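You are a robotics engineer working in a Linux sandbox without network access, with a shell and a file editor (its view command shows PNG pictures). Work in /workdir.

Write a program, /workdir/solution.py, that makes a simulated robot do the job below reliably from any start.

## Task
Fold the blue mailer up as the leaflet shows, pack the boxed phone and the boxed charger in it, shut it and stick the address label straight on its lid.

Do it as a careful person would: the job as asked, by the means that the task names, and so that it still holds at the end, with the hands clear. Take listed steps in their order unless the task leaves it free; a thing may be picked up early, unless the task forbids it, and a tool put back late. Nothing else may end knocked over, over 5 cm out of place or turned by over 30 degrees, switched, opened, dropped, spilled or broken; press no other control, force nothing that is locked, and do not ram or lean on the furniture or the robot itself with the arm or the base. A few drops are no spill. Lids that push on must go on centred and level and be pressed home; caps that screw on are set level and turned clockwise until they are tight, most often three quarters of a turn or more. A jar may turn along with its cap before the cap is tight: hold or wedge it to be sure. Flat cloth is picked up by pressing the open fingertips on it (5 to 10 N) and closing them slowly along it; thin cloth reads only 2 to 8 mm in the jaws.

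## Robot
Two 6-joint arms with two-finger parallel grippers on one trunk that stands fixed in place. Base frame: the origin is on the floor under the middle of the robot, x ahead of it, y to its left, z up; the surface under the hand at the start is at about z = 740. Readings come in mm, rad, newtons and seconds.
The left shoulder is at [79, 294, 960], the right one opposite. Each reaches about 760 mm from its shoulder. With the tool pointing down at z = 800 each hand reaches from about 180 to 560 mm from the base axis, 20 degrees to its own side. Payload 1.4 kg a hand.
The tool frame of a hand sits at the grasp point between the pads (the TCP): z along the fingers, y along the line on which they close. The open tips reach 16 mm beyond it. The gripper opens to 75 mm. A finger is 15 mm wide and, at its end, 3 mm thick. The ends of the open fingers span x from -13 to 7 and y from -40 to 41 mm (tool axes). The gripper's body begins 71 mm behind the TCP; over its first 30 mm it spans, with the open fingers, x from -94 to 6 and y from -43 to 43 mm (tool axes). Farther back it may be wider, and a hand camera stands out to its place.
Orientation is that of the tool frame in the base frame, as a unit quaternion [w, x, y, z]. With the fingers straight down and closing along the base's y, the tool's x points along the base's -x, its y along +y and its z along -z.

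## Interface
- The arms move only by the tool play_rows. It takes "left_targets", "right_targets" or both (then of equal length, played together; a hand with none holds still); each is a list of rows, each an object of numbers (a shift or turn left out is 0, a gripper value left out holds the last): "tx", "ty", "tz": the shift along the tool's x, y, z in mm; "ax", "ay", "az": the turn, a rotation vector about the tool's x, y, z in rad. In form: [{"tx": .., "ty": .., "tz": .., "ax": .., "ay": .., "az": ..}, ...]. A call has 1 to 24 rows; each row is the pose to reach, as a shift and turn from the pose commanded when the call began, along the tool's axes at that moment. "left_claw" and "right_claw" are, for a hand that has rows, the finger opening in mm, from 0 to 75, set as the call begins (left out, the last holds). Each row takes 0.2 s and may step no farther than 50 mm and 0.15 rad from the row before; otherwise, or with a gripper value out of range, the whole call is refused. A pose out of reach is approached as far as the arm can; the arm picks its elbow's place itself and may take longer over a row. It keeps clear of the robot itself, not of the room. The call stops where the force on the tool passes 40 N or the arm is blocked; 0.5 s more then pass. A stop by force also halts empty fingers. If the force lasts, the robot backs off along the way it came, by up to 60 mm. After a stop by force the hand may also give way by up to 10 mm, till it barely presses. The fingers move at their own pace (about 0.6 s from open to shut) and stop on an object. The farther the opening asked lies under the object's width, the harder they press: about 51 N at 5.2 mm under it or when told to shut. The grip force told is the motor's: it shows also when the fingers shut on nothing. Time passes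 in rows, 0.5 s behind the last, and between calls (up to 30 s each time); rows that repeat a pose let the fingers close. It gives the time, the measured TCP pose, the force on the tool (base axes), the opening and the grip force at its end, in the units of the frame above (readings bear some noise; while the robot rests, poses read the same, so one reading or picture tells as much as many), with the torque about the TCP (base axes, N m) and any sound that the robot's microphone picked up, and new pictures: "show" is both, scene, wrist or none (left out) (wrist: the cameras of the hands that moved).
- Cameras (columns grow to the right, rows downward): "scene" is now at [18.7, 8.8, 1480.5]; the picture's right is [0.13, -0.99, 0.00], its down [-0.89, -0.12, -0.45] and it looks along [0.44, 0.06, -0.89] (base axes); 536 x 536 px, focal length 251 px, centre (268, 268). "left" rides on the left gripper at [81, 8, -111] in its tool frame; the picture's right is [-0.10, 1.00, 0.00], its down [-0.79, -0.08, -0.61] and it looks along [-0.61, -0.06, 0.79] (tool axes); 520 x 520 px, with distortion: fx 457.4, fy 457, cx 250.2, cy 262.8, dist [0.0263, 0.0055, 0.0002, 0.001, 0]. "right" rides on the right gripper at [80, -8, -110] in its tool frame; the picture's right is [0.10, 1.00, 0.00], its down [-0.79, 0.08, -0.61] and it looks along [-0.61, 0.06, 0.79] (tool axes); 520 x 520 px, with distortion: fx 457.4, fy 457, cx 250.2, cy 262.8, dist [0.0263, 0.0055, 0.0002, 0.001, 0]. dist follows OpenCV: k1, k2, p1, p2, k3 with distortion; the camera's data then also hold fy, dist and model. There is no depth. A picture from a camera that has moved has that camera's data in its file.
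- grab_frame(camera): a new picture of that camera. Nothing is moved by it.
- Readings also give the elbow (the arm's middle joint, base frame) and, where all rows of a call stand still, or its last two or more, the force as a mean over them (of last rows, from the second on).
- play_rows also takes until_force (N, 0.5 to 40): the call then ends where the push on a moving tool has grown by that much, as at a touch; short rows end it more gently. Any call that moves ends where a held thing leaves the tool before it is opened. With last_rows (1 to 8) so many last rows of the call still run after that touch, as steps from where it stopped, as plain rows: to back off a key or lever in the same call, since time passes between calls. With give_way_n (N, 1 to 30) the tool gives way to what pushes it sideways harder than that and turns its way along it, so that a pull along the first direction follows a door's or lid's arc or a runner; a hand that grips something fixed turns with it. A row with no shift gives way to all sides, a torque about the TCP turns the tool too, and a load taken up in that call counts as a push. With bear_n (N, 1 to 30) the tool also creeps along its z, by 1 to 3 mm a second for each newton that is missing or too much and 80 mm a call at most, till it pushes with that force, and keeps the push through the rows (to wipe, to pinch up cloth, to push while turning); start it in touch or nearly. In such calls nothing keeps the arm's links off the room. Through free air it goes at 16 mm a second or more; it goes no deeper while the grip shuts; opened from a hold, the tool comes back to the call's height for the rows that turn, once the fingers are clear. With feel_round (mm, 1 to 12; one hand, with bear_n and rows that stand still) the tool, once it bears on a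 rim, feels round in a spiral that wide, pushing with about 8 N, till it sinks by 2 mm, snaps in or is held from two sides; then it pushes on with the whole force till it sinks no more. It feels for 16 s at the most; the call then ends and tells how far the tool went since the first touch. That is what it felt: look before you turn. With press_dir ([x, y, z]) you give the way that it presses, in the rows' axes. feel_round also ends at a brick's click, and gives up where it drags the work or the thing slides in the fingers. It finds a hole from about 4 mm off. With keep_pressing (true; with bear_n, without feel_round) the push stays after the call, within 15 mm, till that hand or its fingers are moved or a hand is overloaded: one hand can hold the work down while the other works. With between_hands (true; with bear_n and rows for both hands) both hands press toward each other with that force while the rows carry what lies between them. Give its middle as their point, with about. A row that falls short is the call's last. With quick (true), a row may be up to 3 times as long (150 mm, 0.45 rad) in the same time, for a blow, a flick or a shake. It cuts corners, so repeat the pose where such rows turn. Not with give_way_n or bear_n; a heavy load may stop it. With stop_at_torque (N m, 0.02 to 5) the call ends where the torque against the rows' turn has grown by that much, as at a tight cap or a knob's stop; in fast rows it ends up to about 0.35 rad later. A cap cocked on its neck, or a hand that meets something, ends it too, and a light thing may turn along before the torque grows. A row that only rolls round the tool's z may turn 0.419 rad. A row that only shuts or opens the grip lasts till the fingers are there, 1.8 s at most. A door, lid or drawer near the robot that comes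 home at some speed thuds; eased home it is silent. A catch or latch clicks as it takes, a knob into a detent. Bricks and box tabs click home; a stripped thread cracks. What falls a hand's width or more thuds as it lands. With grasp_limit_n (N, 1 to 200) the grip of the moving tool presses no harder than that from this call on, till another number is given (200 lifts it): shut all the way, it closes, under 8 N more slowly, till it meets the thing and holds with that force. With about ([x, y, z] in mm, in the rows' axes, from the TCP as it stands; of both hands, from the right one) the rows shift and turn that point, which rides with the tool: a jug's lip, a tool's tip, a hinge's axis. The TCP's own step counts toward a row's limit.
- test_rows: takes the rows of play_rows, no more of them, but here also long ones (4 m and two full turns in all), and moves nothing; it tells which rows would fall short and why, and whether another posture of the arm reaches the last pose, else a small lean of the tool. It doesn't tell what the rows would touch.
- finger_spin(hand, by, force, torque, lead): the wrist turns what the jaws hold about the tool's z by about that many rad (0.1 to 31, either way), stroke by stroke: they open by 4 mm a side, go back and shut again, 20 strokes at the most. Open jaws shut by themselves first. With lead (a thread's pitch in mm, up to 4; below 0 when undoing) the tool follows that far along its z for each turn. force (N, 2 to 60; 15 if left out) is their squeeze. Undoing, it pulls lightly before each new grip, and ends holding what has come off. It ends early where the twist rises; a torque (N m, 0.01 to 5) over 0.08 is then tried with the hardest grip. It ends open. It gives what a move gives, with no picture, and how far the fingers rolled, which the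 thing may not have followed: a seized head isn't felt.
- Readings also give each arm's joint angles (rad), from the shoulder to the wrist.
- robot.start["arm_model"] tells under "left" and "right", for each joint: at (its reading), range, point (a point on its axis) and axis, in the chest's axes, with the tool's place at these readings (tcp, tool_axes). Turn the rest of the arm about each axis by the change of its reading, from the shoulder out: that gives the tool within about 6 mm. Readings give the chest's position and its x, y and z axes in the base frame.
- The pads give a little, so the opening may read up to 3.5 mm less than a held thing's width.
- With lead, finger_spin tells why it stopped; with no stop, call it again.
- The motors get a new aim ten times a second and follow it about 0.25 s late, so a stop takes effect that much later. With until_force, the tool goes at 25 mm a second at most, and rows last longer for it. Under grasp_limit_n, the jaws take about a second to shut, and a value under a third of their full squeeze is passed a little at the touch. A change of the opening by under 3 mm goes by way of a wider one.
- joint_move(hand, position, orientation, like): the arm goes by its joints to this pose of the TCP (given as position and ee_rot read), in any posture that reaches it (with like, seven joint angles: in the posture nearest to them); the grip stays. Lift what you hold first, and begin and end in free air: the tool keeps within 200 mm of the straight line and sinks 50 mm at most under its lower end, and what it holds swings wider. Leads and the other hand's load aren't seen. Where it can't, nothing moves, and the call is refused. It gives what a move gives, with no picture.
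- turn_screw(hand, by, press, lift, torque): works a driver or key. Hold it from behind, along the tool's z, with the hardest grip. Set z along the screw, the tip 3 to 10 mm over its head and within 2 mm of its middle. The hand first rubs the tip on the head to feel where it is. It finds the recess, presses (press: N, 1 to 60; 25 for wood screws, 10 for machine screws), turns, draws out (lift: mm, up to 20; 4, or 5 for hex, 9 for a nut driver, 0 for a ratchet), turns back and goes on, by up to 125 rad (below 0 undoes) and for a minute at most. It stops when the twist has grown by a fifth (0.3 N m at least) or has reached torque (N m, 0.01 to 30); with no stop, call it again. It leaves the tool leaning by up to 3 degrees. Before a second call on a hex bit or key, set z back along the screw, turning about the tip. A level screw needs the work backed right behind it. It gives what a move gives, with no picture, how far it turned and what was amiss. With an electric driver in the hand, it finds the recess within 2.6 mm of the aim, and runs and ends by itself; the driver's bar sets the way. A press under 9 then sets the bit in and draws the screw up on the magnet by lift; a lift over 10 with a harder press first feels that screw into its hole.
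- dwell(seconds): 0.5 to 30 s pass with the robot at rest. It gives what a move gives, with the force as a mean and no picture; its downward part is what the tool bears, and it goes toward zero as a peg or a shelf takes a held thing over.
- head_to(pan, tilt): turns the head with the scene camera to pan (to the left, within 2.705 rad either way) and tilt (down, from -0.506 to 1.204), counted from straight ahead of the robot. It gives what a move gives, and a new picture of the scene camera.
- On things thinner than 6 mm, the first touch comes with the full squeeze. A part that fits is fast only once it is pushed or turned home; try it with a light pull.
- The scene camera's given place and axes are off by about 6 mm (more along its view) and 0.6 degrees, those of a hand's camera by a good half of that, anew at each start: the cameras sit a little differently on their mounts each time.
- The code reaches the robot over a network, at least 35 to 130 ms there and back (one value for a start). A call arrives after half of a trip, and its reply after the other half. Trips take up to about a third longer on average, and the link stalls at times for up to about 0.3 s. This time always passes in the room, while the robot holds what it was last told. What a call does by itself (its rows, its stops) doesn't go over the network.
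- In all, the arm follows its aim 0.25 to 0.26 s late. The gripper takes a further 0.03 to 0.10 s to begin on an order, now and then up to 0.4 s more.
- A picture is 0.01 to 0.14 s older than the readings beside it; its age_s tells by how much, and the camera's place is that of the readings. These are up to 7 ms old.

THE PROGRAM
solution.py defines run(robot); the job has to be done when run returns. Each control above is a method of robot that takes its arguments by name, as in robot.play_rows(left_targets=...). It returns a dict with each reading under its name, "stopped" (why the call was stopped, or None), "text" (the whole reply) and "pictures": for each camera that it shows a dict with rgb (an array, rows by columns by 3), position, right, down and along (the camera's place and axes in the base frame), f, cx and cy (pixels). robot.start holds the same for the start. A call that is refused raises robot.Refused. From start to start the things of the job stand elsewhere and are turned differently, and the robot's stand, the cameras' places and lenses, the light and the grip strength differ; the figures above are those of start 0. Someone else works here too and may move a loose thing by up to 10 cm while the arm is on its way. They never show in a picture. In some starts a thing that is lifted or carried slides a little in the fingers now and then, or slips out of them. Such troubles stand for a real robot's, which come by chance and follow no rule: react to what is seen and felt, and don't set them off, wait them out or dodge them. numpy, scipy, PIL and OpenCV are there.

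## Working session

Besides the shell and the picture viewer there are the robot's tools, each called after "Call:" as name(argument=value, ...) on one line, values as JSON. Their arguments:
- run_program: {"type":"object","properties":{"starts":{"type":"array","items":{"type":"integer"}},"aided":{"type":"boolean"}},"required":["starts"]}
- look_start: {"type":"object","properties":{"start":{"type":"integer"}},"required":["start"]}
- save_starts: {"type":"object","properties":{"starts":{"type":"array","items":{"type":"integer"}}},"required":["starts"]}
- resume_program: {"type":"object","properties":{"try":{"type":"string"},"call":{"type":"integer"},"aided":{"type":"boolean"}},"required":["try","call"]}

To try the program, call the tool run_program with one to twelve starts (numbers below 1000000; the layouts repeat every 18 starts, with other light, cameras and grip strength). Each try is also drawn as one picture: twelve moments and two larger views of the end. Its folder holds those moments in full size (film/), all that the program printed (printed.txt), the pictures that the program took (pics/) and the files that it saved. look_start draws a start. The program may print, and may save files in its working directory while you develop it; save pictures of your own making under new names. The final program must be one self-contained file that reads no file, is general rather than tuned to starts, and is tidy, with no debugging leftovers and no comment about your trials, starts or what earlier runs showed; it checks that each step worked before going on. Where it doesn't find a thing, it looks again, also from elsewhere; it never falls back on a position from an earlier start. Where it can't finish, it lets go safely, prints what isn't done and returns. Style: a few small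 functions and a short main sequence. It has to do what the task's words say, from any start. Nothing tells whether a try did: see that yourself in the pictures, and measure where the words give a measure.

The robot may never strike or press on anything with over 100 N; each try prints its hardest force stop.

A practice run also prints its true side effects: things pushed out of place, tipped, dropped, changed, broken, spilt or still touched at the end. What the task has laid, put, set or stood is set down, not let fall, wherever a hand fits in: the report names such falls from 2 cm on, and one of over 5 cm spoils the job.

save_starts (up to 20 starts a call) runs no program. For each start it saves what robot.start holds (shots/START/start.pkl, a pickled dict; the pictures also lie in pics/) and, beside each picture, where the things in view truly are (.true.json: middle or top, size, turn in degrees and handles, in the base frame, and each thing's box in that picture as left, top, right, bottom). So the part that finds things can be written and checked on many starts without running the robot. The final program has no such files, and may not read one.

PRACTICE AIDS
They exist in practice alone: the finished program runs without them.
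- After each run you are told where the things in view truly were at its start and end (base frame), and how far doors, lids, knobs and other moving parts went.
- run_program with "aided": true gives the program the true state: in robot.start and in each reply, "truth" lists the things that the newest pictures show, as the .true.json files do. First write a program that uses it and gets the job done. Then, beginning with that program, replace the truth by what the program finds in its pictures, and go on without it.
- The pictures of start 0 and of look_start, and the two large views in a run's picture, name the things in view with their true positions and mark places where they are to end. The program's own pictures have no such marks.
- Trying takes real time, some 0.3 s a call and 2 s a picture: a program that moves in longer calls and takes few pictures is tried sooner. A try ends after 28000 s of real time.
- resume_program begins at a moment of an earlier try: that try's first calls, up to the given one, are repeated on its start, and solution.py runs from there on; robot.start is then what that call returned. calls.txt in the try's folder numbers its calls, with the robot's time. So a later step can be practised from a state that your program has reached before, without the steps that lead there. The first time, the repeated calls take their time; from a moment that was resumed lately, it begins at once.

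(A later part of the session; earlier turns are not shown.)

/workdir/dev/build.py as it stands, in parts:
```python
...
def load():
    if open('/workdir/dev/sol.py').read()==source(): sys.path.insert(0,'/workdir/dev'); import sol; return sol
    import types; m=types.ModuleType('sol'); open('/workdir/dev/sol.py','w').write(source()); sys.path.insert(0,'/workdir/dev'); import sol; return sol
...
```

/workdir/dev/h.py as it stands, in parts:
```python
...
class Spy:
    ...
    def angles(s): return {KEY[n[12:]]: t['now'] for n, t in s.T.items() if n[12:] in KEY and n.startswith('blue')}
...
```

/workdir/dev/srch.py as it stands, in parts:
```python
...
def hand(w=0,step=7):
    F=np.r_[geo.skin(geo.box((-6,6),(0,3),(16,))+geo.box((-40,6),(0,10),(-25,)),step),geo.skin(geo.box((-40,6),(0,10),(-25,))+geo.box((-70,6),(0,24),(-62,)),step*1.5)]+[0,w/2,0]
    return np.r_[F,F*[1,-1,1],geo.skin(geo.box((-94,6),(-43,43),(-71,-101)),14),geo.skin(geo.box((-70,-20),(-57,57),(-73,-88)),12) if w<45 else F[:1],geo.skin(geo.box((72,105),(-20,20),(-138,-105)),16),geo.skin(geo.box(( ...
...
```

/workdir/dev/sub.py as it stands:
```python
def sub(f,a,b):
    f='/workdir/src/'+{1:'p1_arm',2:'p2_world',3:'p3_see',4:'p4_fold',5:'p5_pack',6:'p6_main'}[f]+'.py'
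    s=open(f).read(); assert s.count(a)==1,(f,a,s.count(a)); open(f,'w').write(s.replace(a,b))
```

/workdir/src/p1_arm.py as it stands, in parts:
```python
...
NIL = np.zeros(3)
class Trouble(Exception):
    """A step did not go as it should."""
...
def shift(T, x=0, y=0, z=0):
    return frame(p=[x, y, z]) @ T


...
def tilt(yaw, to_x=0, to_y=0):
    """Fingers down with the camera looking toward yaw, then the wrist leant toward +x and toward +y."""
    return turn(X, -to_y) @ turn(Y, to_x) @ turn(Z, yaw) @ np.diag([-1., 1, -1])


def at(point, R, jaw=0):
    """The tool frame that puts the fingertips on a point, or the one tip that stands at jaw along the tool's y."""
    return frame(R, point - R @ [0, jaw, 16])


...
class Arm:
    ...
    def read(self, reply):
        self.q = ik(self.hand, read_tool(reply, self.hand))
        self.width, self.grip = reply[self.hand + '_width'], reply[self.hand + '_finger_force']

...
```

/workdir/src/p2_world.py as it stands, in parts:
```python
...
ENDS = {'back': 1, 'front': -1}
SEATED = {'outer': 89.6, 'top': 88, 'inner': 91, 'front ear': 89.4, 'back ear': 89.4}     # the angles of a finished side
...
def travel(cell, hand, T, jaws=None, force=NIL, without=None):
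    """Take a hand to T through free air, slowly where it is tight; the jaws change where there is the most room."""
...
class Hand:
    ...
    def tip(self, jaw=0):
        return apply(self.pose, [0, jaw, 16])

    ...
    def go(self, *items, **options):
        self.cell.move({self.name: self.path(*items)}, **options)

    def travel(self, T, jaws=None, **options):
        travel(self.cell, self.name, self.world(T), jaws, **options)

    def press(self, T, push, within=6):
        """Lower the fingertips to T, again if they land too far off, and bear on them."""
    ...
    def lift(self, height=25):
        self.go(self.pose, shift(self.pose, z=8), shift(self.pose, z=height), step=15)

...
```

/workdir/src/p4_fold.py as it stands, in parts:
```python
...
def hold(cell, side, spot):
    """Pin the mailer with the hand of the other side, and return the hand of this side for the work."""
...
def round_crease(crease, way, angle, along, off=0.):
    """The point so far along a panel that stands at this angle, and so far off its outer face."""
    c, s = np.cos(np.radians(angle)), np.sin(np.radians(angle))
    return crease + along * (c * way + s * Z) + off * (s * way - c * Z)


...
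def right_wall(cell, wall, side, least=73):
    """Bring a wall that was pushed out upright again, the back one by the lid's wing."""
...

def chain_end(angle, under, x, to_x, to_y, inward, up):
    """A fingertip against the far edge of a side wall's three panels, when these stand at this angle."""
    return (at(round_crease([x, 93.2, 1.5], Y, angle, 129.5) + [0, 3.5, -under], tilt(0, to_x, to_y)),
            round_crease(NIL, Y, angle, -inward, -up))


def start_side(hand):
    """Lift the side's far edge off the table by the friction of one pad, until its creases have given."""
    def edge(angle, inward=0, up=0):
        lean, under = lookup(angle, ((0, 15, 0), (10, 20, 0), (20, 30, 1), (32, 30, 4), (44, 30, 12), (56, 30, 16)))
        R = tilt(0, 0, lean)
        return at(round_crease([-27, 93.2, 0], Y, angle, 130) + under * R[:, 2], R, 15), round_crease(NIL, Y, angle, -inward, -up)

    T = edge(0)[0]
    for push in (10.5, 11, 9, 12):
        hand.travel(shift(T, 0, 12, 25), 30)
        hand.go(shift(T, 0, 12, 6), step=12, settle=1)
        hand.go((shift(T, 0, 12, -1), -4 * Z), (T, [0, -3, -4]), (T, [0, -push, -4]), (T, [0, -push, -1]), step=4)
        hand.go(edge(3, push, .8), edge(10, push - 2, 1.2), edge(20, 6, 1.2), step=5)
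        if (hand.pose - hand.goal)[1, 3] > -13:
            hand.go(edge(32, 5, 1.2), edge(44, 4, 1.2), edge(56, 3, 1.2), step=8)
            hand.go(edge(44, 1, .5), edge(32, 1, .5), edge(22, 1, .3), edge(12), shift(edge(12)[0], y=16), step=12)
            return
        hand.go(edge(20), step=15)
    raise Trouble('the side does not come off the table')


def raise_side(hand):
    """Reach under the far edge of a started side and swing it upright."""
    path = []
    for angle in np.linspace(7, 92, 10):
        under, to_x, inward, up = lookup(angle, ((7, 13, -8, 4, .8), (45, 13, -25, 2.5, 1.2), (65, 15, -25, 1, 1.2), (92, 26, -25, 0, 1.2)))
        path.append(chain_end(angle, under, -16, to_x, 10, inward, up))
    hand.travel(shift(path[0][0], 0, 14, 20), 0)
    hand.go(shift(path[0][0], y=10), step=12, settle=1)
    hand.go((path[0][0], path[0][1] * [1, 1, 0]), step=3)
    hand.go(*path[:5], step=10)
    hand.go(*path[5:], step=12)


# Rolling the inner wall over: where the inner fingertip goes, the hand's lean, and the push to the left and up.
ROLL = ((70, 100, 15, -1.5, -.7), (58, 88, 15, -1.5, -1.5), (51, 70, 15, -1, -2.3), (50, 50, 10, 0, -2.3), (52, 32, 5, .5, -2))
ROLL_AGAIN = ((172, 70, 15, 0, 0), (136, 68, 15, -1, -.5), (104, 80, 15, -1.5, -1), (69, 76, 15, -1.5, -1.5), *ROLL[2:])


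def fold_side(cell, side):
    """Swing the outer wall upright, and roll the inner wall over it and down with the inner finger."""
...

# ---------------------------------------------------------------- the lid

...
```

Call:
run_program(starts=[0,3,7,10], aided=true)

```text
start 0: the program ran to its end; ended at 440 s after 268 calls; force stops 1, the hardest at 40 N; side effects: pc mailer is still touched; picture: runs/091_start0/film.png
truly, at the start (base frame, mm): blue mailer middle [376.0, 36.0, 741.0], turned -86.0 degrees; boxed phone middle [547.0, -158.0, 749.0], turned 46.0 degrees; blue mailer inside top [380.0, 37.0, 743.0], turned -86.0 degrees; boxed charger middle [366.0, -279.0, 750.0], turned 77.0 degrees; address label middle [414.0, 384.0, 815.0], turned -90.0 degrees; blue mailer left wall top middle [363.0, 196.0, 741.0], turned to -0.0 degrees (shut 90.0, open 0.0); blue mailer left outer wall middle [366.0, 161.0, 741.0], turned to -0.0 degrees (shut 90.0, open 0.0); blue mailer left inner wall middle [360.0, 229.0, 741.0], turned to -0.0 degrees (shut 90.0, open 0.0); blue mailer left front ear middle [286.0, 142.0, 741.0], turned to -0.0 degrees (shut 90.0, open 0.0); blue mailer left back ear middle [448.0, 155.0, 741.0], turned to 0.0 degrees (shut 90.0, open 0.0); blue mailer front wall middle [293.0, 30.0, 741.0], turned to 0.0 degrees (shut 90.0, open 0.0); blue mailer right front ear middle [303.0, -82.0, 741.0], turned to -0.0 degrees (shut 90.0, open 0.0); blue mailer back wall middle [459.0, 43.0, 741.0], turned to -0.0 degrees (shut 90.0, open 0.0); blue mailer left lid wing middle [531.0, 154.0, 741.0], turned to 0.0 degrees (shut 90.0, open 0.0); label feeder middle [457.0, 384.0, 777.0], turned -90.0 degrees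; blue mailer right inner wall middle [391.0, -157.0, 741.0], turned to -0.0 degrees (shut 90.0, open 0.0)
truly, at the end (base frame, mm): blue mailer middle [376.0, 40.0, 741.0], turned -86.0 degrees; boxed phone middle [547.0, -158.0, 749.0], turned 46.0 degrees; blue mailer inside top [380.0, 40.0, 743.0], turned -86.0 degrees; boxed charger middle [366.0, -279.0, 750.0], turned 77.0 degrees; blue mailer right inner wall middle [389.0, -154.0, 742.0], turned to 0.5 degrees (shut 90.0, open 0.0); blue mailer right wall top middle [387.0, -120.0, 742.0], turned to -0.4 degrees (shut 90.0, open 0.0); blue mailer left outer wall middle [367.0, 164.0, 742.0], turned to 0.6 degrees (shut 90.0, open 0.0); blue mailer front wall middle [293.0, 34.0, 742.0], turned to 0.3 degrees (shut 90.0, open 0.0); blue mailer right outer wall middle [385.0, -85.0, 742.0], turned to 0.0 degrees (shut 90.0, open 0.0); blue mailer left front ear middle [287.0, 146.0, 742.0], turned to 0.0 degrees (shut 90.0, open 0.0); blue mailer back wall middle [459.0, 45.0, 742.0], turned to 0.0 degrees (shut 90.0, open 0.0); blue mailer right front ear middle [302.0, -78.0, 742.0], turned to 0.0 degrees (shut 90.0, open 0.0); blue mailer left wall top middle [365.0, 199.0, 742.0], turned to -0.3 degrees (shut 90.0, open 0.0); blue mailer right back ear middle [465.0, -67.0, 742.0], turned to 0.0 degrees (shut 90.0, open 0.0); blue mailer left inner wall middle [363.0, 233.0, 742.0], turned to 0.2 degrees (shut 90.0, open 0.0); blue mailer lid middle [540.0, 51.0, 742.0], turned to -0.0 degrees (shut 90.0, open 0.0)
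truly, parts that move: blue mailer left wall top turns from 90 (shut) to 0 (open) degrees: -0 at the start, -0.5 to 7.5 on the way, -0.3 at the end; blue mailer left outer wall turns from 90 (shut) to 0 (open) degrees: -0 at the start, -0 to 2.8 on the way, 0.6 at the end; blue mailer left inner wall turns from 90 (shut) to 0 (open) degrees: -0 at the start, -0 to 8.8 on the way, 0.2 at the end; blue mailer left front ear turns from 90 (shut) to 0 (open) degrees: -0 at the start, -0 to -0 on the way, 0 at the end; blue mailer left back ear turns from 90 (shut) to 0 (open) degrees: 0 at the start, 0 to 0 on the way, 0 at the end; blue mailer front wall turns from 90 (shut) to 0 (open) degrees: 0 at the start, 0 to 0.3 on the way, 0.3 at the end; blue mailer right front ear turns from 90 (shut) to 0 (open) degrees: -0 at the start, -0 to -0 on the way, 0 at the end; blue mailer back wall turns from 90 (shut) to 0 (open) degrees: -0 at the start, -0 to -0 on the way, 0 at the end
prepare 268 M[376 40 4.0]

start 3: the program ran to its end; ended at 497 s after 307 calls; force stops 4, the hardest at 40 N; side effects: pc mailer is still touched; picture: runs/091_start3/film.png
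truly, at the start (base frame, mm): blue mailer middle [367.0, 50.0, 741.0], turned -96.0 degrees; boxed phone middle [354.0, -320.0, 749.0], turned 104.0 degrees; blue mailer inside top [371.0, 50.0, 743.0], turned -96.0 degrees; boxed charger middle [474.0, -181.0, 750.0], turned -45.0 degrees; address label middle [468.0, 358.0, 815.0], turned -101.0 degrees; blue mailer right inner wall middle [347.0, -143.0, 741.0], turned to -0.0 degrees (shut 90.0, open 0.0); blue mailer front wall middle [285.0, 59.0, 741.0], turned to 0.0 degrees (shut 90.0, open 0.0); blue mailer left front ear middle [298.0, 171.0, 741.0], turned to -0.0 degrees (shut 90.0, open 0.0); blue mailer right wall top middle [351.0, -109.0, 741.0], turned to -0.0 degrees (shut 90.0, open 0.0); blue mailer left outer wall middle [380.0, 174.0, 741.0], turned to -0.0 degrees (shut 90.0, open 0.0); blue mailer right outer wall middle [354.0, -74.0, 741.0], turned to -0.0 degrees (shut 90.0, open 0.0); blue mailer left wall top middle [384.0, 209.0, 741.0], turned to -0.0 degrees (shut 90.0, open 0.0); blue mailer right back ear middle [437.0, -70.0, 741.0], turned to 0.0 degrees (shut 90.0, open 0.0); blue mailer right front ear middle [274.0, -53.0, 741.0], turned to -0.0 degrees (shut 90.0, open 0.0); blue mailer left inner wall middle [387.0, 243.0, 741.0], turned to -0.0 degrees (shut 90.0, open 0.0); blue mailer back wall middle [450.0, 41.0, 741.0], turned to -0.0 degrees (shut 90.0, open 0.0)
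truly, at the end (base frame, mm): blue mailer middle [374.0, -37.0, 741.0], turned -88.0 degrees; boxed phone middle [355.0, -322.0, 749.0], turned 103.0 degrees; blue mailer inside top [378.0, -37.0, 743.0], turned -88.0 degrees; boxed charger middle [535.0, -241.0, 750.0], turned -45.0 degrees; blue mailer right inner wall middle [379.0, -231.0, 742.0], turned to 1.0 degrees (shut 90.0, open 0.0); blue mailer right wall top middle [378.0, -197.0, 742.0], turned to -0.5 degrees (shut 90.0, open 0.0); blue mailer front wall middle [291.0, -40.0, 742.0], turned to 0.3 degrees (shut 90.0, open 0.0); blue mailer left outer wall middle [370.0, 88.0, 742.0], turned to 0.2 degrees (shut 90.0, open 0.0); blue mailer right outer wall middle [377.0, -162.0, 742.0], turned to 0.1 degrees (shut 90.0, open 0.0); blue mailer left front ear middle [289.0, 73.0, 742.0], turned to 0.0 degrees (shut 90.0, open 0.0); blue mailer right front ear middle [295.0, -152.0, 742.0], turned to 0.0 degrees (shut 90.0, open 0.0); blue mailer back wall middle [457.0, -35.0, 741.0], turned to 0.0 degrees (shut 90.0, open 0.0); blue mailer left wall top middle [369.0, 122.0, 742.0], turned to -0.2 degrees (shut 90.0, open 0.0); blue mailer right back ear middle [458.0, -148.0, 742.0], turned to 0.0 degrees (shut 90.0, open 0.0); blue mailer left inner wall middle [368.0, 156.0, 742.0], turned to 0.2 degrees (shut 90.0, open 0.0); blue mailer lid middle [538.0, -33.0, 742.0], turned to -0.0 degrees (shut 90.0, open 0.0)
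truly, parts that move: blue mailer right inner wall turns from 90 (shut) to 0 (open) degrees: -0 at the start, -0 to 9.5 on the way, 1 at the end; blue mailer front wall turns from 90 (shut) to 0 (open) degrees: 0 at the start, 0 to 0.4 on the way, 0.3 at the end; blue mailer left front ear turns from 90 (shut) to 0 (open) degrees: -0 at the start, -0 to -0 on the way, 0 at the end; blue mailer right wall top turns from 90 (shut) to 0 (open) degrees: -0 at the start, -0.5 to 7.6 on the way, -0.5 at the end; blue mailer left outer wall turns from 90 (shut) to 0 (open) degrees: -0 at the start, -0 to 2.7 on the way, 0.2 at the end; blue mailer right outer wall turns from 90 (shut) to 0 (open) degrees: -0 at the start, -0.1 to 2.9 on the way, 0.1 at the end; blue mailer left wall top turns from 90 (shut) to 0 (open) degrees: -0 at the start, -0.4 to 6.1 on the way, -0.2 at the end; blue mailer right back ear turns from 90 (shut) to 0 (open) degrees: 0 at the start, 0 to 0 on the way, 0 at the end
prepare 307 M[374 -37 1.6]

start 7: the program ran to its end; ended at 480 s after 287 calls; force stops 6, the hardest at 40 N; side effects: pc mailer is still touched; picture: runs/091_start7/film.png
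truly, at the start (base frame, mm): blue mailer middle [420.0, 10.0, 741.0], turned -79.0 degrees; boxed phone middle [402.0, -365.0, 749.0], turned 33.0 degrees; blue mailer inside top [424.0, 11.0, 743.0], turned -79.0 degrees; boxed charger middle [501.0, -314.0, 750.0], turned -18.0 degrees; address label middle [353.0, 388.0, 815.0], turned -109.0 degrees; blue mailer left front ear middle [320.0, 106.0, 741.0], turned to -0.0 degrees (shut 90.0, open 0.0); blue mailer left outer wall middle [398.0, 133.0, 741.0], turned to -0.0 degrees (shut 90.0, open 0.0); blue mailer front wall middle [339.0, -5.0, 741.0], turned to 0.0 degrees (shut 90.0, open 0.0); blue mailer left wall top middle [391.0, 167.0, 741.0], turned to -0.0 degrees (shut 90.0, open 0.0); blue mailer left inner wall middle [385.0, 200.0, 741.0], turned to -0.0 degrees (shut 90.0, open 0.0); blue mailer right front ear middle [361.0, -116.0, 741.0], turned to -0.0 degrees (shut 90.0, open 0.0); blue mailer left back ear middle [480.0, 136.0, 741.0], turned to 0.0 degrees (shut 90.0, open 0.0); blue mailer back wall middle [502.0, 25.0, 741.0], turned to -0.0 degrees (shut 90.0, open 0.0); blue mailer right outer wall middle [443.0, -113.0, 741.0], turned to -0.0 degrees (shut 90.0, open 0.0); blue mailer right wall top middle [450.0, -147.0, 741.0], turned to -0.0 degrees (shut 90.0, open 0.0); blue mailer right inner wall middle [456.0, -181.0, 741.0], turned to -0.0 degrees (shut 90.0, open 0.0)
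truly, at the end (base frame, mm): blue mailer middle [368.0, 18.0, 741.0], turned -93.0 degrees; boxed phone middle [402.0, -365.0, 749.0], turned 33.0 degrees; blue mailer inside top [372.0, 17.0, 743.0], turned -93.0 degrees; boxed charger middle [501.0, -314.0, 750.0], turned -18.0 degrees; blue mailer right inner wall middle [356.0, -176.0, 742.0], turned to 0.5 degrees (shut 90.0, open 0.0); blue mailer right wall top middle [358.0, -142.0, 742.0], turned to -0.5 degrees (shut 90.0, open 0.0); blue mailer right outer wall middle [360.0, -107.0, 742.0], turned to 0.0 degrees (shut 90.0, open 0.0); blue mailer left outer wall middle [375.0, 142.0, 742.0], turned to 0.4 degrees (shut 90.0, open 0.0); blue mailer front wall middle [285.0, 22.0, 742.0], turned to 0.2 degrees (shut 90.0, open 0.0); blue mailer left front ear middle [293.0, 135.0, 742.0], turned to 0.2 degrees (shut 90.0, open 0.0); blue mailer back wall middle [451.0, 13.0, 742.0], turned to 0.0 degrees (shut 90.0, open 0.0); blue mailer right front ear middle [280.0, -90.0, 742.0], turned to 0.1 degrees (shut 90.0, open 0.0); blue mailer left wall top middle [377.0, 177.0, 742.0], turned to -0.3 degrees (shut 90.0, open 0.0); blue mailer right back ear middle [442.0, -100.0, 742.0], turned to 0.0 degrees (shut 90.0, open 0.0); blue mailer left inner wall middle [379.0, 211.0, 742.0], turned to 0.3 degrees (shut 90.0, open 0.0); blue mailer lid middle [532.0, 8.0, 742.0], turned to -0.0 degrees (shut 90.0, open 0.0)
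truly, parts that move: blue mailer left front ear turns from 90 (shut) to 0 (open) degrees: -0 at the start, -0 to 0.2 on the way, 0.2 at the end; blue mailer left outer wall turns from 90 (shut) to 0 (open) degrees: -0 at the start, -0.1 to 2.9 on the way, 0.4 at the end; blue mailer front wall turns from 90 (shut) to 0 (open) degrees: 0 at the start, 0 to 0.3 on the way, 0.2 at the end; blue mailer left wall top turns from 90 (shut) to 0 (open) degrees: -0 at the start, -0.6 to 5.8 on the way, -0.3 at the end; blue mailer left inner wall turns from 90 (shut) to 0 (open) degrees: -0 at the start, -0 to 9.6 on the way, 0.3 at the end; blue mailer right front ear turns from 90 (shut) to 0 (open) degrees: -0 at the start, -0 to 0.1 on the way, 0.1 at the end; blue mailer left back ear turns from 90 (shut) to 0 (open) degrees: 0 at the start, 0 to 0.2 on the way, 0.2 at the end; blue mailer back wall turns from 90 (shut) to 0 (open) degrees: -0 at the start, -0 to 0.1 on the way, 0 at the end
prepare 287 M[368 18 -3.4]

start 10: the program ran to its end; ended at 523 s after 319 calls; force stops 4, the hardest at 40 N; side effects: pc mailer is still touched; picture: runs/091_start10/film.png
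truly, at the start (base frame, mm): blue mailer middle [416.0, 26.0, 741.0], turned -72.0 degrees; boxed phone middle [413.0, -379.0, 749.0], turned -5.0 degrees; blue mailer inside top [420.0, 27.0, 743.0], turned -72.0 degrees; boxed charger middle [514.0, -248.0, 750.0], turned -82.0 degrees; address label middle [425.0, 374.0, 815.0], turned -102.0 degrees; blue mailer left front ear middle [303.0, 107.0, 741.0], turned to -0.0 degrees (shut 90.0, open 0.0); blue mailer left outer wall middle [377.0, 144.0, 741.0], turned to -0.0 degrees (shut 90.0, open 0.0); blue mailer right front ear middle [374.0, -107.0, 741.0], turned to -0.0 degrees (shut 90.0, open 0.0); blue mailer left wall top middle [366.0, 177.0, 741.0], turned to -0.0 degrees (shut 90.0, open 0.0); blue mailer front wall middle [337.0, 0.0, 741.0], turned to 0.0 degrees (shut 90.0, open 0.0); blue mailer left inner wall middle [355.0, 210.0, 741.0], turned to -0.0 degrees (shut 90.0, open 0.0); blue mailer left back ear middle [458.0, 158.0, 741.0], turned to 0.0 degrees (shut 90.0, open 0.0); blue mailer right outer wall middle [455.0, -93.0, 741.0], turned to -0.0 degrees (shut 90.0, open 0.0); blue mailer right wall top middle [466.0, -126.0, 741.0], turned to -0.0 degrees (shut 90.0, open 0.0); blue mailer right inner wall middle [477.0, -158.0, 741.0], turned to -0.0 degrees (shut 90.0, open 0.0); blue mailer back wall middle [495.0, 52.0, 741.0], turned to -0.0 degrees (shut 90.0, open 0.0)
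truly, at the end (base frame, mm): blue mailer middle [373.0, 5.0, 741.0], turned -92.0 degrees; boxed phone middle [413.0, -379.0, 749.0], turned -5.0 degrees; blue mailer inside top [377.0, 5.0, 743.0], turned -92.0 degrees; boxed charger middle [512.0, -282.0, 750.0], turned -82.0 degrees; blue mailer right inner wall middle [367.0, -188.0, 742.0], turned to 0.2 degrees (shut 90.0, open 0.0); blue mailer right wall top middle [368.0, -154.0, 742.0], turned to -0.2 degrees (shut 90.0, open 0.0); blue mailer right outer wall middle [369.0, -119.0, 742.0], turned to 0.0 degrees (shut 90.0, open 0.0); blue mailer front wall middle [290.0, 8.0, 742.0], turned to 0.4 degrees (shut 90.0, open 0.0); blue mailer left outer wall middle [377.0, 130.0, 742.0], turned to 0.4 degrees (shut 90.0, open 0.0); blue mailer left front ear middle [295.0, 121.0, 742.0], turned to 0.3 degrees (shut 90.0, open 0.0); blue mailer back wall middle [456.0, 3.0, 741.0], turned to 0.0 degrees (shut 90.0, open 0.0); blue mailer right front ear middle [288.0, -104.0, 742.0], turned to 0.2 degrees (shut 90.0, open 0.0); blue mailer left wall top middle [378.0, 165.0, 742.0], turned to -0.2 degrees (shut 90.0, open 0.0); blue mailer right back ear middle [451.0, -110.0, 742.0], turned to 0.2 degrees (shut 90.0, open 0.0); blue mailer left inner wall middle [379.0, 199.0, 742.0], turned to 0.2 degrees (shut 90.0, open 0.0); blue mailer lid middle [537.0, 0.0, 742.0], turned to -0.0 degrees (shut 90.0, open 0.0)
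truly, parts that move: blue mailer left front ear turns from 90 (shut) to 0 (open) degrees: -0 at the start, -0 to 0.3 on the way, 0.3 at the end; blue mailer left outer wall turns from 90 (shut) to 0 (open) degrees: -0 at the start, -0 to 2.8 on the way, 0.4 at the end; blue mailer right front ear turns from 90 (shut) to 0 (open) degrees: -0 at the start, -0 to 0.3 on the way, 0.2 at the end; blue mailer left wall top turns from 90 (shut) to 0 (open) degrees: -0 at the start, -0.4 to 9.1 on the way, -0.2 at the end; blue mailer front wall turns from 90 (shut) to 0 (open) degrees: 0 at the start, 0 to 0.4 on the way, 0.4 at the end; blue mailer left inner wall turns from 90 (shut) to 0 (open) degrees: -0 at the start, -0.2 to 9 on the way, 0.2 at the end; blue mailer left back ear turns from 90 (shut) to 0 (open) degrees: 0 at the start, 0 to 0.3 on the way, 0.3 at the end; blue mailer right outer wall turns from 90 (shut) to 0 (open) degrees: -0 at the start, -0 to 2.8 on the way, 0 at the end
prepare 319 M[373 5 -1.8]
```

```bash
cd /workdir; for s in 0 3 7 10; do grep RES runs/091_start$s/log.txt | sed "s/^RES/$s/; s/\] [a-zA-Z]*=.*//; s/M\[[0-9]* /M/" | awk '{print $3,$0}' ; done | sort -s -k1,1 | cut -d' ' -f2- | cut -c1-100; grep -h '!' runs/091_start*/log.txt | cut -c1-110 | sed 's/^ *! [0-9]* //' | sort | uniq -c | sort -rn | head -5
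```

```text
0 1 A base e-3,1.4 h0.0 [-3 5 h3] [-3 8 h6] [-4 17 h15] M36 4.6] 
0 -1 A base e-3,1.4 h0.1 [-3 3 h1] [-3 9 h7] [-5 16 h15] M36 4.3] 
3 1 A base e-2,2.6 h0.0 [-2 6 h3] [-3 10 h8] [-4 17 h14] M-7 0.0] 
3 -1 A base e-3,1.8 h0.0 [-3 4 h2] [-3 9 h7] [-4 17 h14] M-38 1.4] 
7 1 A base e-3,2.0 h0.0 [-3 4 h2] [-3 8 h6] [-4 18 h15] M13 -3.4] 
7 -1 A base e-3,2.5 h0.0 [-3 4 h2] [-3 8 h6] [-4 18 h15] M13 -3.2] 
10 1 A base e-5,1.3 h0.1 [-5 4 h3] [-5 10 h9] [-6 18 h16] M6 -0.6] 
10 -1 A base e-4,1.1 h0.4 [-4 2 h0] [-4 8 h6] [-4 14 h13] M-2 -1.2] 
0 1 B flat70 e-3,0.9 h0.0 [-3 3 h1] [-3 8 h6] [-4 15 h13] M36 4.6] 
0 -1 B flat70 e-4,0.4 h0.2 [-4 2 h1] [-4 9 h8] [-5 17 h16] M36 4.3] 
3 1 B flat70 e-3,1.8 h0.0 [-3 3 h1] [-3 9 h7] [-5 16 h14] M-7 0.0] 
3 -1 B flat70 e-3,0.6 h0.0 [-3 3 h2] [-4 8 h7] [-4 16 h15] M-38 1.4] 
7 1 B flat70 e-3,1.3 h0.0 [-3 4 h2] [-3 9 h7] [-5 17 h15] M13 -3.4] 
7 -1 B flat70 e-3,1.6 h0.0 [-3 2 h0] [-3 8 h7] [-4 15 h14] M13 -3.1] 
10 1 B flat70 e-6,1.0 h0.2 [-6 5 h3] [-6 9 h8] [-7 17 h16] M5 -0.6] 
10 -1 B flat70 e-4,0.7 h-0.0 [-4 2 h0] [-4 5 h3] [-5 13 h12] M-2 -1.2] 
0 1 C shut12 e-4,2.1 h0.0 [-3 5 h3] [-4 9 h7] [-35 26 h1] M36 4.6] 
0 -1 C shut12 e-4,1.9 h1.7 [-4 4 h3] [-5 9 h9] [-6 19 h18] M37 4.3] 
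3 1 C shut12 e-2,2.0 h0.0 [-2 3 h1] [-2 8 h6] [-3 15 h13] M-7 0.2] 
3 -1 C shut12 e-3,0.6 h0.0 [-3 4 h3] [-4 10 h9] [-5 17 h17] M-38 1.4] 
7 1 C shut12 e-39,11.2 h0.4 [-40 14 h0] M13 -3.4] 
7 -1 C shut12 e-3,2.6 h0.1 [-4 3 h1] [-4 9 h7] [-6 17 h15] M14 -3.1] 
10 1 C shut12 e-6,1.0 h0.4 [-6 5 h5] [-7 10 h10] [-22 22 h-0] M4 -0.4] 
10 -1 C shut12 e-4,2.1 h0.4 [-4 3 h1] [-5 8 h5] [-31 21 h1] M-1 -1.2] 
0 1 D shut30 e2,31.0 h1.1 [1 32 h1] [0 33 h1] [-32 38 h1] M36 4.6] 
0 -1 D shut30 e-4,0.9 h2.5 [-4 4 h6] [-5 10 h11] [-7 19 h21] M37 4.3] 
3 1 D shut30 e-4,3.9 h-0.0 [-4 4 h0] [-5 8 h4] [-6 18 h14] M-7 0.2] 
3 -1 D shut30 e-3,0.6 h0.3 [-3 5 h4] [-33 21 h2] M-38 1.4] 
7 1 D shut30 e-12,28.7 h0.4 [-13 29 h0] [-13 30 h0] [-31 35 h0] M13 -3.4] 
7 -1 D shut30 e-4,1.4 h0.2 [-4 4 h1] [-25 20 h3] M15 -3.1] 
10 1 D shut30 e6,22.3 h-0.1 [-34 31 h0] M5 -0.4] 
10 -1 D shut30 e-4,0.4 h1.2 [-4 3 h3] [-4 8 h9] [-5 16 h16] M-1 -1.4] 
0 1 E fast e-3,1.7 h0.9 [-5 18 h16] M36 4.6] 
0 -1 E fast e-6,2.0 h2.2 [-7 18 h18] M39 4.0] 
3 1 E fast Trouble('stopped in row 7 (right hand): the force on the too M-8 0.0] 
3 -1 E fast e-3,1.2 h2.1 [-4 17 h17] M-38 1.4] 
7 1 E fast e-2,2.2 h0.2 [-3 14 h12] M13 -3.4] 
7 -1 E fast e-5,2.5 h2.3 [-6 16 h16] M16 -3.4] 
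10 1 E fast e-6,2.6 h0.7 [-8 21 h18] M5 -0.6] 
10 -1 E fast e-6,1.4 h0.0 [-7 14 h12] M1 -1.8] 
0 1 F pry w58 g2 2.9 9.3 M35 4.6] 
0 -1 F pry w58 g2 0.1 0.1 M40 4.0] 
3 1 F pry w58 g3 -0.0 -0.0 M-37 1.6] 
3 -1 F pry w59 g5 4.2 10.1 M-37 1.6] 
7 1 F pry w59 g8 4.3 9.9 M14 -3.2] 
7 -1 F pry w58 g0 0.0 0.0 M18 -3.4] 
10 1 F pry w58 g3 -0.0 -0.0 M-3 -1.2] 
10 -1 F pry w58 g2 0.1 0.1 M5 -1.8] 
0 1 G side e-3,1.5 h1.3 [-3 5 h5] [-3 8 h8] [-4 16 h16] M36 4.6] 
0 -1 G side e-5,1.5 h1.8 [-6 3 h3] [-6 8 h8] [-7 17 h17] M39 4.2] 
3 1 G side e-42,11.1 h0.9 [-44 20 h1] M-31 1.6] 
3 -1 G side e-2,3.2 h1.4 [-3 5 h3] [-3 9 h6] [-33 23 h1] M-38 1.4] 
7 1 G side e-22,16.5 h0.2 [-22 18 h0] M13 -3.4] 
7 -1 G side e-4,2.1 h1.7 [-5 4 h3] [-5 10 h9] [-7 18 h18] M16 -3.4] 
10 1 G side e-5,3.2 h3.2 [-6 9 h9] [-7 13 h13] [-8 21 h21] M4 -0.8] 
10 -1 G side e-6,2.7 h0.0 [-6 4 h1] [-6 7 h4] [-32 24 h3] M1 -1.6] 
0 1 H heavy e-3,1.7 h1.1 [-4 6 h5] [-4 11 h10] [-5 19 h18] M35 4.6] 
0 -1 H heavy e-7,1.7 h1.7 [-7 6 h5] [-7 11 h11] [-8 18 h18] M39 4.0] 
3 1 H heavy e-29,5.2 h1.5 [-32 12 h8] M-40 2.2] 
3 -1 H heavy e-3,1.3 h1.2 [-3 3 h3] [-3 9 h9] [-4 16 h15] M-38 1.6] 
7 1 H heavy e-2,1.8 h0.2 [-2 3 h0] [-2 6 h4] [-3 15 h13] M13 -3.4] 
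7 -1 H heavy e-6,2.7 h1.6 [-6 4 h3] [-6 10 h9] [-8 18 h17] M17 -3.4] 
10 1 H heavy e-10,2.0 h2.6 [-10 4 h5] [-10 9 h10] [-12 18 h18] M0 -1.0] 
10 -1 H heavy e-7,1.2 h1.7 [-7 3 h2] [-7 8 h8] [-8 15 h14] M2 -1.9] 
0 1 J tab e-4,1.6 h0.9 [-4 3 h2] [-3 9 h8] [-4 17 h15] M35 4.6] 
0 -1 J tab e-7,1.7 h2.1 [-7 3 h3] [-7 7 h8] [-8 16 h16] M40 4.2] 
3 1 J tab e-33,5.1 h1.4 [-34 13 h9] M-44 2.0] 
3 -1 J tab e-2,1.3 h1.2 [-2 3 h2] [-3 8 h8] [-4 16 h15] M-38 1.6] 
7 1 J tab e-2,1.8 h0.1 [-2 4 h1] [-2 8 h5] [-3 16 h13] M13 -3.1] 
7 -1 J tab e-6,2.8 h1.8 [-6 5 h5] [-6 10 h9] [-8 19 h17] M17 -3.4] 
10 1 J tab e-13,2.4 h2.7 [-12 6 h6] [-13 11 h11] [-14 19 h18] M-3 -1.2] 
10 -1 J tab e-8,1.1 h1.2 [-9 2 h1] [-9 6 h5] [-9 13 h12] M4 -1.6] 
0 1 K pad30 e3,31.5 h1.0 [2 33 h1] [2 34 h1] [2 34 h1] M35 4.6] 
0 -1 K pad30 e-12,7.2 h17.1 [-15 11 h24] M40 4.0] 
3 1 K pad30 e-30,16.0 h3.0 [-34 19 h3] M-43 2.2] 
3 -1 K pad30 e-3,2.6 h1.1 [-3 5 h3] [-3 8 h6] [-3 16 h14] M-37 1.6] 
7 1 K pad30 e-34,19.5 h0.1 [-37 22 h0] M13 -3.2] 
7 -1 K pad30 e-6,4.2 h1.0 [-5 6 h1] [-28 24 h2] M18 -3.4] 
10 1 K pad30 e-11,2.8 h0.9 [-12 6 h4] [-12 11 h9] [-13 22 h19] M-3 -1.0] 
10 -1 K pad30 e-10,2.7 h0.0 [-9 5 h2] [-28 21 h3] M6 -1.8] 
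      6 ['stopped in row 3 (left hand): the force on the tool passed its limit at 40 N (the readings are from
      3 ['stopped in row 3 (right hand): the force on the tool passed its limit at 40 N (the readings are fro
      2 ['stopped in row 8 (left hand): the force on the tool passed its limit at 40 N (the readings are from
      1 ['stopped in row 8 (right hand): the force on the tool passed its limit at 40 N (the readings are fro
      1 ['stopped in row 7 (right hand): the force on the tool passed its limit at 40 N (the readings are fro
```

```bash
cd /workdir
cat > /tmp/e.py <<'EOF'
import sys; sys.path.insert(0,'/workdir/dev')
from sub import sub
import re
s=open('/workdir/src/p4_fold.py').read()
a=s.index('def chain_end('); b=s.index('# ---------------------------------------------------------------- the lid')
new='''def start_side(hand):
    """Push along the inner wall and lift its far edge by the friction of one pad, until its crease has given."""
    def edge(angle, inward, up):
        return at(round_crease([-27, 160, 0], Y, angle, 63.3), tilt(0, 0, 9), 15), round_crease(NIL, Y, angle, -inward, -up)

    T = edge(0, 0, 0)[0]
    for push in (9.5, 11, 8.5, 12):
        hand.travel(shift(T, 0, 12, 25), 30)
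        hand.go(shift(T, 0, 12, 6), step=12, settle=1)
        hand.go((shift(T, 0, 12, -1), -4 * Z), (T, [0, -3, -4]), (T, [0, -push, -4]), (T, [0, -push, -1]), step=4)
        hand.go(edge(6, push, 1), edge(16, push, 1.8), edge(28, push, 2.3), edge(40, push - 1, 2), edge(52, push - 2, 1.7), step=5)
        lifted = np.linalg.norm(hand.tip(15)[1:] - [160, 0]) > 54
        hand.go(hand.pose, shift(hand.pose, 0, 12, 16), step=12)
        if lifted:
            return
    raise Trouble('the side does not come off the table')


# Swinging a side upright, and rolling it over: where the pushing fingertip goes (y, z), the hand's tilt, and the push (y, z).
RAISE = ((225, 4, -8, 10, -4, .3), (222, 25, -12, 10, -3.7, 0), (214, 45, -16, 10, -3.3, -.3), (203, 64, -21, 10, -2.9, -.5),
         (188, 80, -25, 10, -2.5, -.5), (168, 86, -25, 12, -1.5, 0), (144, 81, -25, 15, -1.5, 0), (122, 79, -25, 15, -2, 0),
         (104, 82, -25, 15, -2, 0), (95, 85, -25, 15, -2, -.5))
ROLL = ((90, 85, -25, 15, -2.5, -1), (83, 81, -25, 15, -2.5, -3), (77, 74, -25, 15, -1.2, -5), (75, 67, -25, 12, 0, -8),
        (74, 62, -25, 10, 0, -10), (71, 45, -25, 8, 0, -4), (68, 32, -25, 5, .5, -2))
ROLL_AGAIN = ((102, 110, -25, 30, 0, 0), (102, 78, -25, 30, 0, 0), (48, 74, -25, 30, -2, 0), (44, 60, -25, 18, -1, -1.5),
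              (45, 46, -25, 10, 0, -2), (48, 32, -25, 5, .5, -2))


def side_path(rows, gape):
    return [(at([-16, y, z], tilt(0, to_x, to_y), -gape / 2), [0, *push]) for y, z, to_x, to_y, *push in rows]


def raise_side(hand):
    """Reach under the far edge of a started side and swing it upright."""
    path = side_path(RAISE, 0)
    hand.travel(shift(path[0][0], 0, 14, 20), 0)
    hand.go(shift(path[0][0], y=10), step=12, settle=1)
    hand.go(path[0], step=3)
    hand.go(*path[1:5], step=10)
    hand.go(*path[5:], step=12)


def roll_side(hand):
    """Roll the inner wall over and down with the inner finger, which bears close to the creases so that both give."""
    hand.go(*side_path(RAISE[-1:], 20), jaws=20, step=12, hold=1)
    path = side_path(ROLL, 40)
    hand.go(path[0], jaws=40, step=12, hold=1)
    hand.go(*path[1:4], step=4)
    hand.go(*path[4:], step=6)


def fold_side(cell, side):
    """Raise the outer wall and fold the inner wall over the ears; a side that has sprung back is taken between both fingers."""
    for wall in ENDS:
        right_wall(cell, wall, side, 73 if cell.seated else 90)
    hand, (outer, top, inner) = hold(cell, side, 'base'), (cell.angles[name, side] for name in ('outer', 'top', 'inner'))
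    if outer > 30 and top + inner > 60:
        path = side_path(ROLL_AGAIN, 60)
        hand.travel(path[0][0], 60)
        hand.go(*path[1:], step=8)
    else:
        if outer + (top + inner) / 2 < 8:
            start_side(hand)
        raise_side(hand)
        roll_side(hand)
    hand.go(at([-20, 84, 26], tilt(0, -20)), jaws=24, step=4, hold=1)
    seat_wall(hand, side)


def seat_wall(hand, side):
    """Pinch the doubled wall and drag its inner half down until the tab clicks into the base."""
    cell, T, drag = hand.cell, at([-29, 90, 30], tilt(0, -11)), [4, 0, -26]
    cell.heard = ''
    for _ in range(3):
        hand.go(shift(T, z=-9), jaws=22, step=4)
        hand.go((T, 3 * Z), jaws=7.5, step=4, hold=3)
        if not 10.8 < hand.arm.width < 20:
            break
    for grip in (17, 15, 19, 16, 21, 14, 18, 20, 16, 18) * (5 < hand.arm.width < 20):
        if 'click' in cell.heard:
            break
        hand.go(T, jaws=14, hold=2)
        hand.go(T, jaws=0, grip=grip, hold=6)
        if hand.arm.grip < 27:
            hand.go((T, drag), (shift(T, z=-6), drag), step=3, hold=2)
            hand.go(hand.pose)
    hand.go(hand.pose, jaws=max(22, min(hand.arm.width + 10, 75)), hold=1)
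    hand.go(shift(T, -8, 0, 48), step=25)
    if 'click' in cell.heard:
        cell.seated.add(side)
        cell.angles.update({(name, side): angle for name, angle in SEATED.items()})
        hand.go(at([-14, 90, 80], tilt(0, -20)), jaws=0, step=15)
        hand.press(at([-14, 90, 68], tilt(0, -20)), -22 * Z)
        hand.lift()


'''
open('/workdir/src/p4_fold.py','w').write(s[:a]+new+s[b:])
EOF
python3 /tmp/e.py; grep -n "^def \|^class " src/p3_see.py; sed -n '/^def packed_pose/,$p' src/p3_see.py
```

```text
5:def camera_frame(picture):
10:def project(picture, points):
19:def sample(image, pixels):
23:def hues(rgb):
29:def table_tint(picture):
37:def outline_points():
54:def panel_frames(angles):
58:def carried(frames, points):
62:def visible_edges(frames, angles, eye):
82:class View:
170:class Edges:
182:def improve(misses, x, spread, weight, scale):
197:def panel_solids(angles):
201:def match_mailer(view, angles, guess, reach, turns):
205:def match_thing(view, thing, guess, reach, turns, grain):
213:def find_thing(view, thing, guess, reach, turned):
220:def find_closely(cell, thing, hand):
229:def find_room(cell, view):
241:def packed_pose(box, good, yaw=90):
246:def places(cell, thing):
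255:def find_loose(cell, view):
268:def seek(cell, find):
285:def guesses(cell, name):
295:def track(cell, views, doubt=()):
334:def stand_by(cell, hand):
345:def look(cell, doubt=()):
357:def has_moved(cell, hand):
366:def approach(hand, T, jaws):
375:def calibration_poses(cell, hand, count=10):
393:def settle_view(view, T, reaches):
403:def calibrate(cell, views):
def packed_pose(box, good, yaw=90):
    """Where a good is to lie in the box: the charger goes on top of the phone."""
    return box @ frame(turn(Z, yaw), [-3, 0, 3 + GOODS['phone'][2] * (good.name == 'charger')])


def places(cell, thing):
    """Where to seek a good or the label, at first and in the end: a pose, and how far off and how much turned it may lie."""
    box, x, y = cell.mailer.pose, cell.front, cell.corner[1]
    if thing is cell.label:
        return ([(shift(on_table(x + 170, y + 370), z=FEEDER_TOP), 160, 50)]
                + [(box @ frame(p=[0, LABEL_SPOT, LID_TOP]), 60, 40)] * int(cell.angles['lid'] > 80))
    return [(on_table(x + 220, y - 330), 280, 90)] + [(packed_pose(box, thing), 40, 30)] * (len(cell.seated) == 2)


def find_loose(cell, view):
    """Find the goods and the label in a view from the head, unless they are known; returns those that are still missing."""
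    for thing in (*cell.goods, cell.label):
        if not thing.sure:
            pose, score = max((find_thing(view, thing, *place) for place in places(cell, thing)), key=lambda option: option[1])
            if score > .36:
                offset = apply(inv(cell.mailer.pose), pose[:3, 3])
                thing.pose, thing.sure, thing.placed = pose, True, len(cell.seated) == 2 and (np.abs(offset[:2]) < [45, 80]).all()
    if cell.label.sure and not cell.label.placed:
        cell.feeder = cell.label.pose
    return [thing.name for thing in (*cell.goods, cell.label) if not thing.sure]


def seek(cell, find):
    """Look from the head, with the arms out of the way, and if need be with the head turned, until find misses nothing."""
    pan, dip = cell.robot.start['head pan, tilt']
    fold_away(cell, -1.2)
    view = View(cell, 'scene')
    missing = find(cell, view)
    if missing:
        for aside, up in ((-.4, 0), (.4, 0), (0, .25)):
            cell.robot.head_to(pan=pan + aside, tilt=dip - up)
            missing = missing and find(cell, View(cell, 'scene'))
        cell.robot.head_to(pan=pan, tilt=dip)
    fold_away(cell, 0)
    if missing:
        raise Trouble(f"the {' and the '.join(missing)} cannot be found")
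    return view


def guesses(cell, name):
    """The angles to try for a panel in doubt; the three of a side wall go together, and the lid with its flap."""
    if name[0] == 'outer':
        return [{name: outer, ('top', name[1]): top, ('inner', name[1]): inner} for outer in range(0, 91, 6)
                for top, inner in ((0, 0), (0, 20), (0, 40), (20, 45), (40, 55), (45, 75))]
    if name == 'lid':
        return [{name: lid, 'tuck': tuck} for lid in range(0, 93, 7) for tuck in (30, 50, 70, 88, 105)]
    return [{name: angle} for angle in (range(82, 93, 3) if cell.seated and name in ENDS else range(-15, 125, 5))]


def track(cell, views, doubt=()):
    """The mailer's pose and angles that fit the views best; the angles in doubt are sought over their whole range."""
    def refine(start, angles, reaches):
        def state(x):
            pose = start @ frame(turn(Z, x[2]), [*x[:2], 0])
            cameras = [inv(view.camera @ twist(nudge)) @ pose for view, nudge in zip(views, x[len(own):].reshape(-1, 6))]
            return pose, {name: angle + change for (name, angle), change in zip(angles.items(), x[3:])}, cameras

        def misses(x):
            _, now, cameras = state(x)
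            frames = panel_frames(now)
            return np.concatenate([found.misses(T @ frames) for found, T in zip(edges, cameras)])

        own = [10, 10, 3] + [.01 if name in fixed else 10 if name in doubt else 3 if angle else .01 for name, angle in angles.items()]
        spread = np.r_[own, np.tile(CAMERA_SPREAD, len(views))]
        x = 0 * spread
        for reach in reaches:
            _, now, cameras = state(x)
            edges = [view.edges(T, now, view.reach(reach)) for view, T in zip(views, cameras)]
            x = improve(misses, x, spread, .3, reach / 2)
        return state(x)

    def likeness(cameras, angles):
        return sum(view.edges(T, angles, view.reach(2)).support + view.cover(T, angles) for view, T in zip(views, cameras))

    def fit(start):
        pose, angles, cameras = refine(start, cell.angles, (4, 3))
        for name in angles:
            if name in doubt and name not in fixed + ['tuck'] * ('lid' in doubt):
                angles.update(max(guesses(cell, name), key=lambda guess: likeness(cameras, {**angles, **guess})))
        pose, angles, cameras = refine(pose, angles, (3, 2, 2))
        return likeness(cameras, angles) - 15 * (gap(pose, cell.mailer.pose)[0] > 8), pose, angles

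    fixed = [(name, side) for name in SEATED for side in cell.seated]
    starts = [cell.mailer.pose, match_mailer(views[0], cell.angles, cell.mailer.pose, 120, range(-40, 41, 4))[0]]
    _, pose, angles = max(map(fit, starts[:1 + (gap(*starts) @ [1, 100] > 8)]), key=lambda option: option[0])
    return pose, {name: round(angle, 1) for name, angle in angles.items()}


def stand_by(cell, hand):
    """Take a hand to where its camera sees the mailer from the side, out of the other hand's way."""
    s, target, space = SIDE[hand], cell.mailer.pose[:3, 3] + [15, 0, 45], Space(cell, hand, 75)
    options = sorted(((yaw, to_x, to_y, far) for yaw in (-95, -80, -65, -45, -20, 10) for to_x in (0, -15, -30) for to_y in (22, 10, -5)
                      for far in (420, 360, 300)), key=lambda option: np.abs(np.subtract(option, (-95, 0, 22, 420))) @ [1, 1, 2, 1])
    poses = (aim_camera(hand, target, tilt(yaw * s, to_x, to_y * s), far) for yaw, to_x, to_y, far in options)
    T = next((T for T in poses if space.ease([T]) > 8), cell.arms[hand].goal)
    if gap(T, cell.arms[hand].goal)[0] > 15 or cell.arms[hand].width < 70:
        travel(cell, hand, T, 75)


def look(cell, doubt=()):
    """Find the mailer and its angles anew, with the head's camera and those of the free hands, and whatever else has been handled."""
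    free = [hand for hand in SIDE if not cell.held or hand != cell.held[0]]
    for hand in sorted(free, key=lambda hand: cell.arms[hand].goal[2, 3]):
        stand_by(cell, hand)
    cell.mailer.pose, cell.angles = track(cell, [View(cell, name) for name in ['scene', *free]], doubt)
    if not cell.held and not all(thing.sure for thing in (*cell.goods, cell.label)):
        for hand in SIDE:
            park(cell, hand)
        seek(cell, find_loose)


def has_moved(cell, hand):
    """Whether somebody has moved the mailer while a hand was on its way; if so, its new pose is noted."""
    pose = track(cell, [View(cell, 'scene'), View(cell, hand)])[0]
    moved = gap(pose, cell.mailer.pose) @ [1, 100] > 10
    if moved:
        cell.mailer.pose = pose
    return moved


def approach(hand, T, jaws):
    """Go to a pose near the mailer, and make sure that it is still there."""
    hand.travel(T, jaws)
    if not hand.cell.held and has_moved(hand.cell, hand.name):
        raise Trouble('the mailer has moved')


# ---------------------------------------------------------------- calibration

def calibration_poses(cell, hand, count=10):
    """Poses of a hand over the working place, as unlike as can be, from which its camera sees much of the flat blank."""
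    start, s, chance = cell.robot.start, SIDE[hand], np.random.default_rng(0)
    mount, space = inv(read_tool(start, hand)) @ camera_frame(start['pictures'][hand]), Space(cell, hand, 75)
    outline, good = apply(cell.mailer.pose, EDGE_POINT[EDGE_CREASE == 0][::2]), []
    for yaw, to_x, to_y, x, y, z in chance.uniform([-100, -30, -15, -100, -100, 70], [100, 20, 45, 100, 200, 190], (700, 6)):
        T = at(apply(cell.place, [x, y * s, z]), tilt(yaw * s, to_x, to_y * s))
        u, v = project(start['pictures'][hand], apply(inv(T @ mount), outline)).T
        shown = ((np.abs(u - 260) < np.where(v < 190, 240, 90)) & (v > 20) & (v < 390)).sum()
        if shown > 50 and margin(hand, T) > .15 and space.room(ik(hand, T)).min() > 20:
            good.append((shown, T))
    poses = [T for _, T in sorted(good, key=lambda option: -option[0])[:max(40, len(good) // 2)]]
    joints, chosen = np.array([ik(hand, T) for T in poses]) * [2, 2, 2, 1.5, 1.5, 1], [0]
    while len(chosen) < count:
        chosen.append(cdist(joints, joints[chosen]).min(1).argmax())
    return sorted((poses[k] for k in chosen), key=lambda T: ik(hand, T)[5])


def settle_view(view, T, reaches):
    """Move one view's camera until the flat blank's outline fits; returns the edges and their median miss."""
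    flat, x = dict.fromkeys(PANELS, 0), np.zeros(6)
    frames = panel_frames(flat)
    for reach in reaches:
        edges = view.edges(twist(x) @ T, flat, reach)
        x = improve(lambda x: edges.misses(twist(x) @ T @ frames), x, 20 * CAMERA_SPREAD, .2, max(1, reach / 4))
    return edges, np.median(np.abs(np.r_[edges.misses(twist(x) @ T @ frames), 9]))


def calibrate(cell, views):
    """Fit the arms' errors, the head camera's and the blank's pose to views of the flat blank."""
    def state(x):
        errors = dict(zip(('left', 'right', 'scene', 'blank'), np.split(x, np.cumsum([len(ERROR_SPREAD)] * 2 + [6]))))
        errors.update({hand: errors[hand] + ERROR_MEAN for hand in SIDE})
        return errors, start @ frame(turn(Z, x[-1]), [*x[-3:-1], 0])

    def misses(x):
        errors, pose = state(x)
        return np.concatenate([found.misses(inv(found.view.placed(errors[found.view.name])) @ pose @ frames) for found in edges])

    start, frames = cell.mailer.pose, panel_frames({})
    spread = np.r_[ERROR_SPREAD, ERROR_SPREAD, 4, 4, 6, .008, .008, .008, 10, 10, 2] + 1e-9
    x = 0 * spread
    fits = [settle_view(view, inv(view.camera) @ match_mailer(view, {}, start, 60, range(-9, 10, 3))[0],
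                        (3, 2, 2) if view.name == 'scene' else (20, 12, 8, 5, 3)) for view in views]
    for scales in ((30, 6, 2), (1.5, 1)):
        edges = [found for found, miss in fits if miss < .6 and len(found.pixels) > 30]
        weight = np.concatenate([np.full(len(found.pixels), (30 if found.view.name == 'scene' else 8) / len(found.pixels)) for found in edges])
        for scale in scales:
            x = improve(misses, x, spread, weight, scale)
        errors, pose = state(x)
        fits = [settle_view(view, inv(view.placed(errors[view.name])) @ pose, (2, 2) if view.name == 'scene' else (6, 3, 3)) for view in views]
    cell.mailer.pose, cell.scene_error = pose, errors['scene']
    for hand, arm in cell.arms.items():
        arm.error = errors[hand]
        arm.goal = true_tool(hand, arm.goal_q, arm.way, arm.error)
    return np.median(np.abs(misses(x))), len(edges)
```

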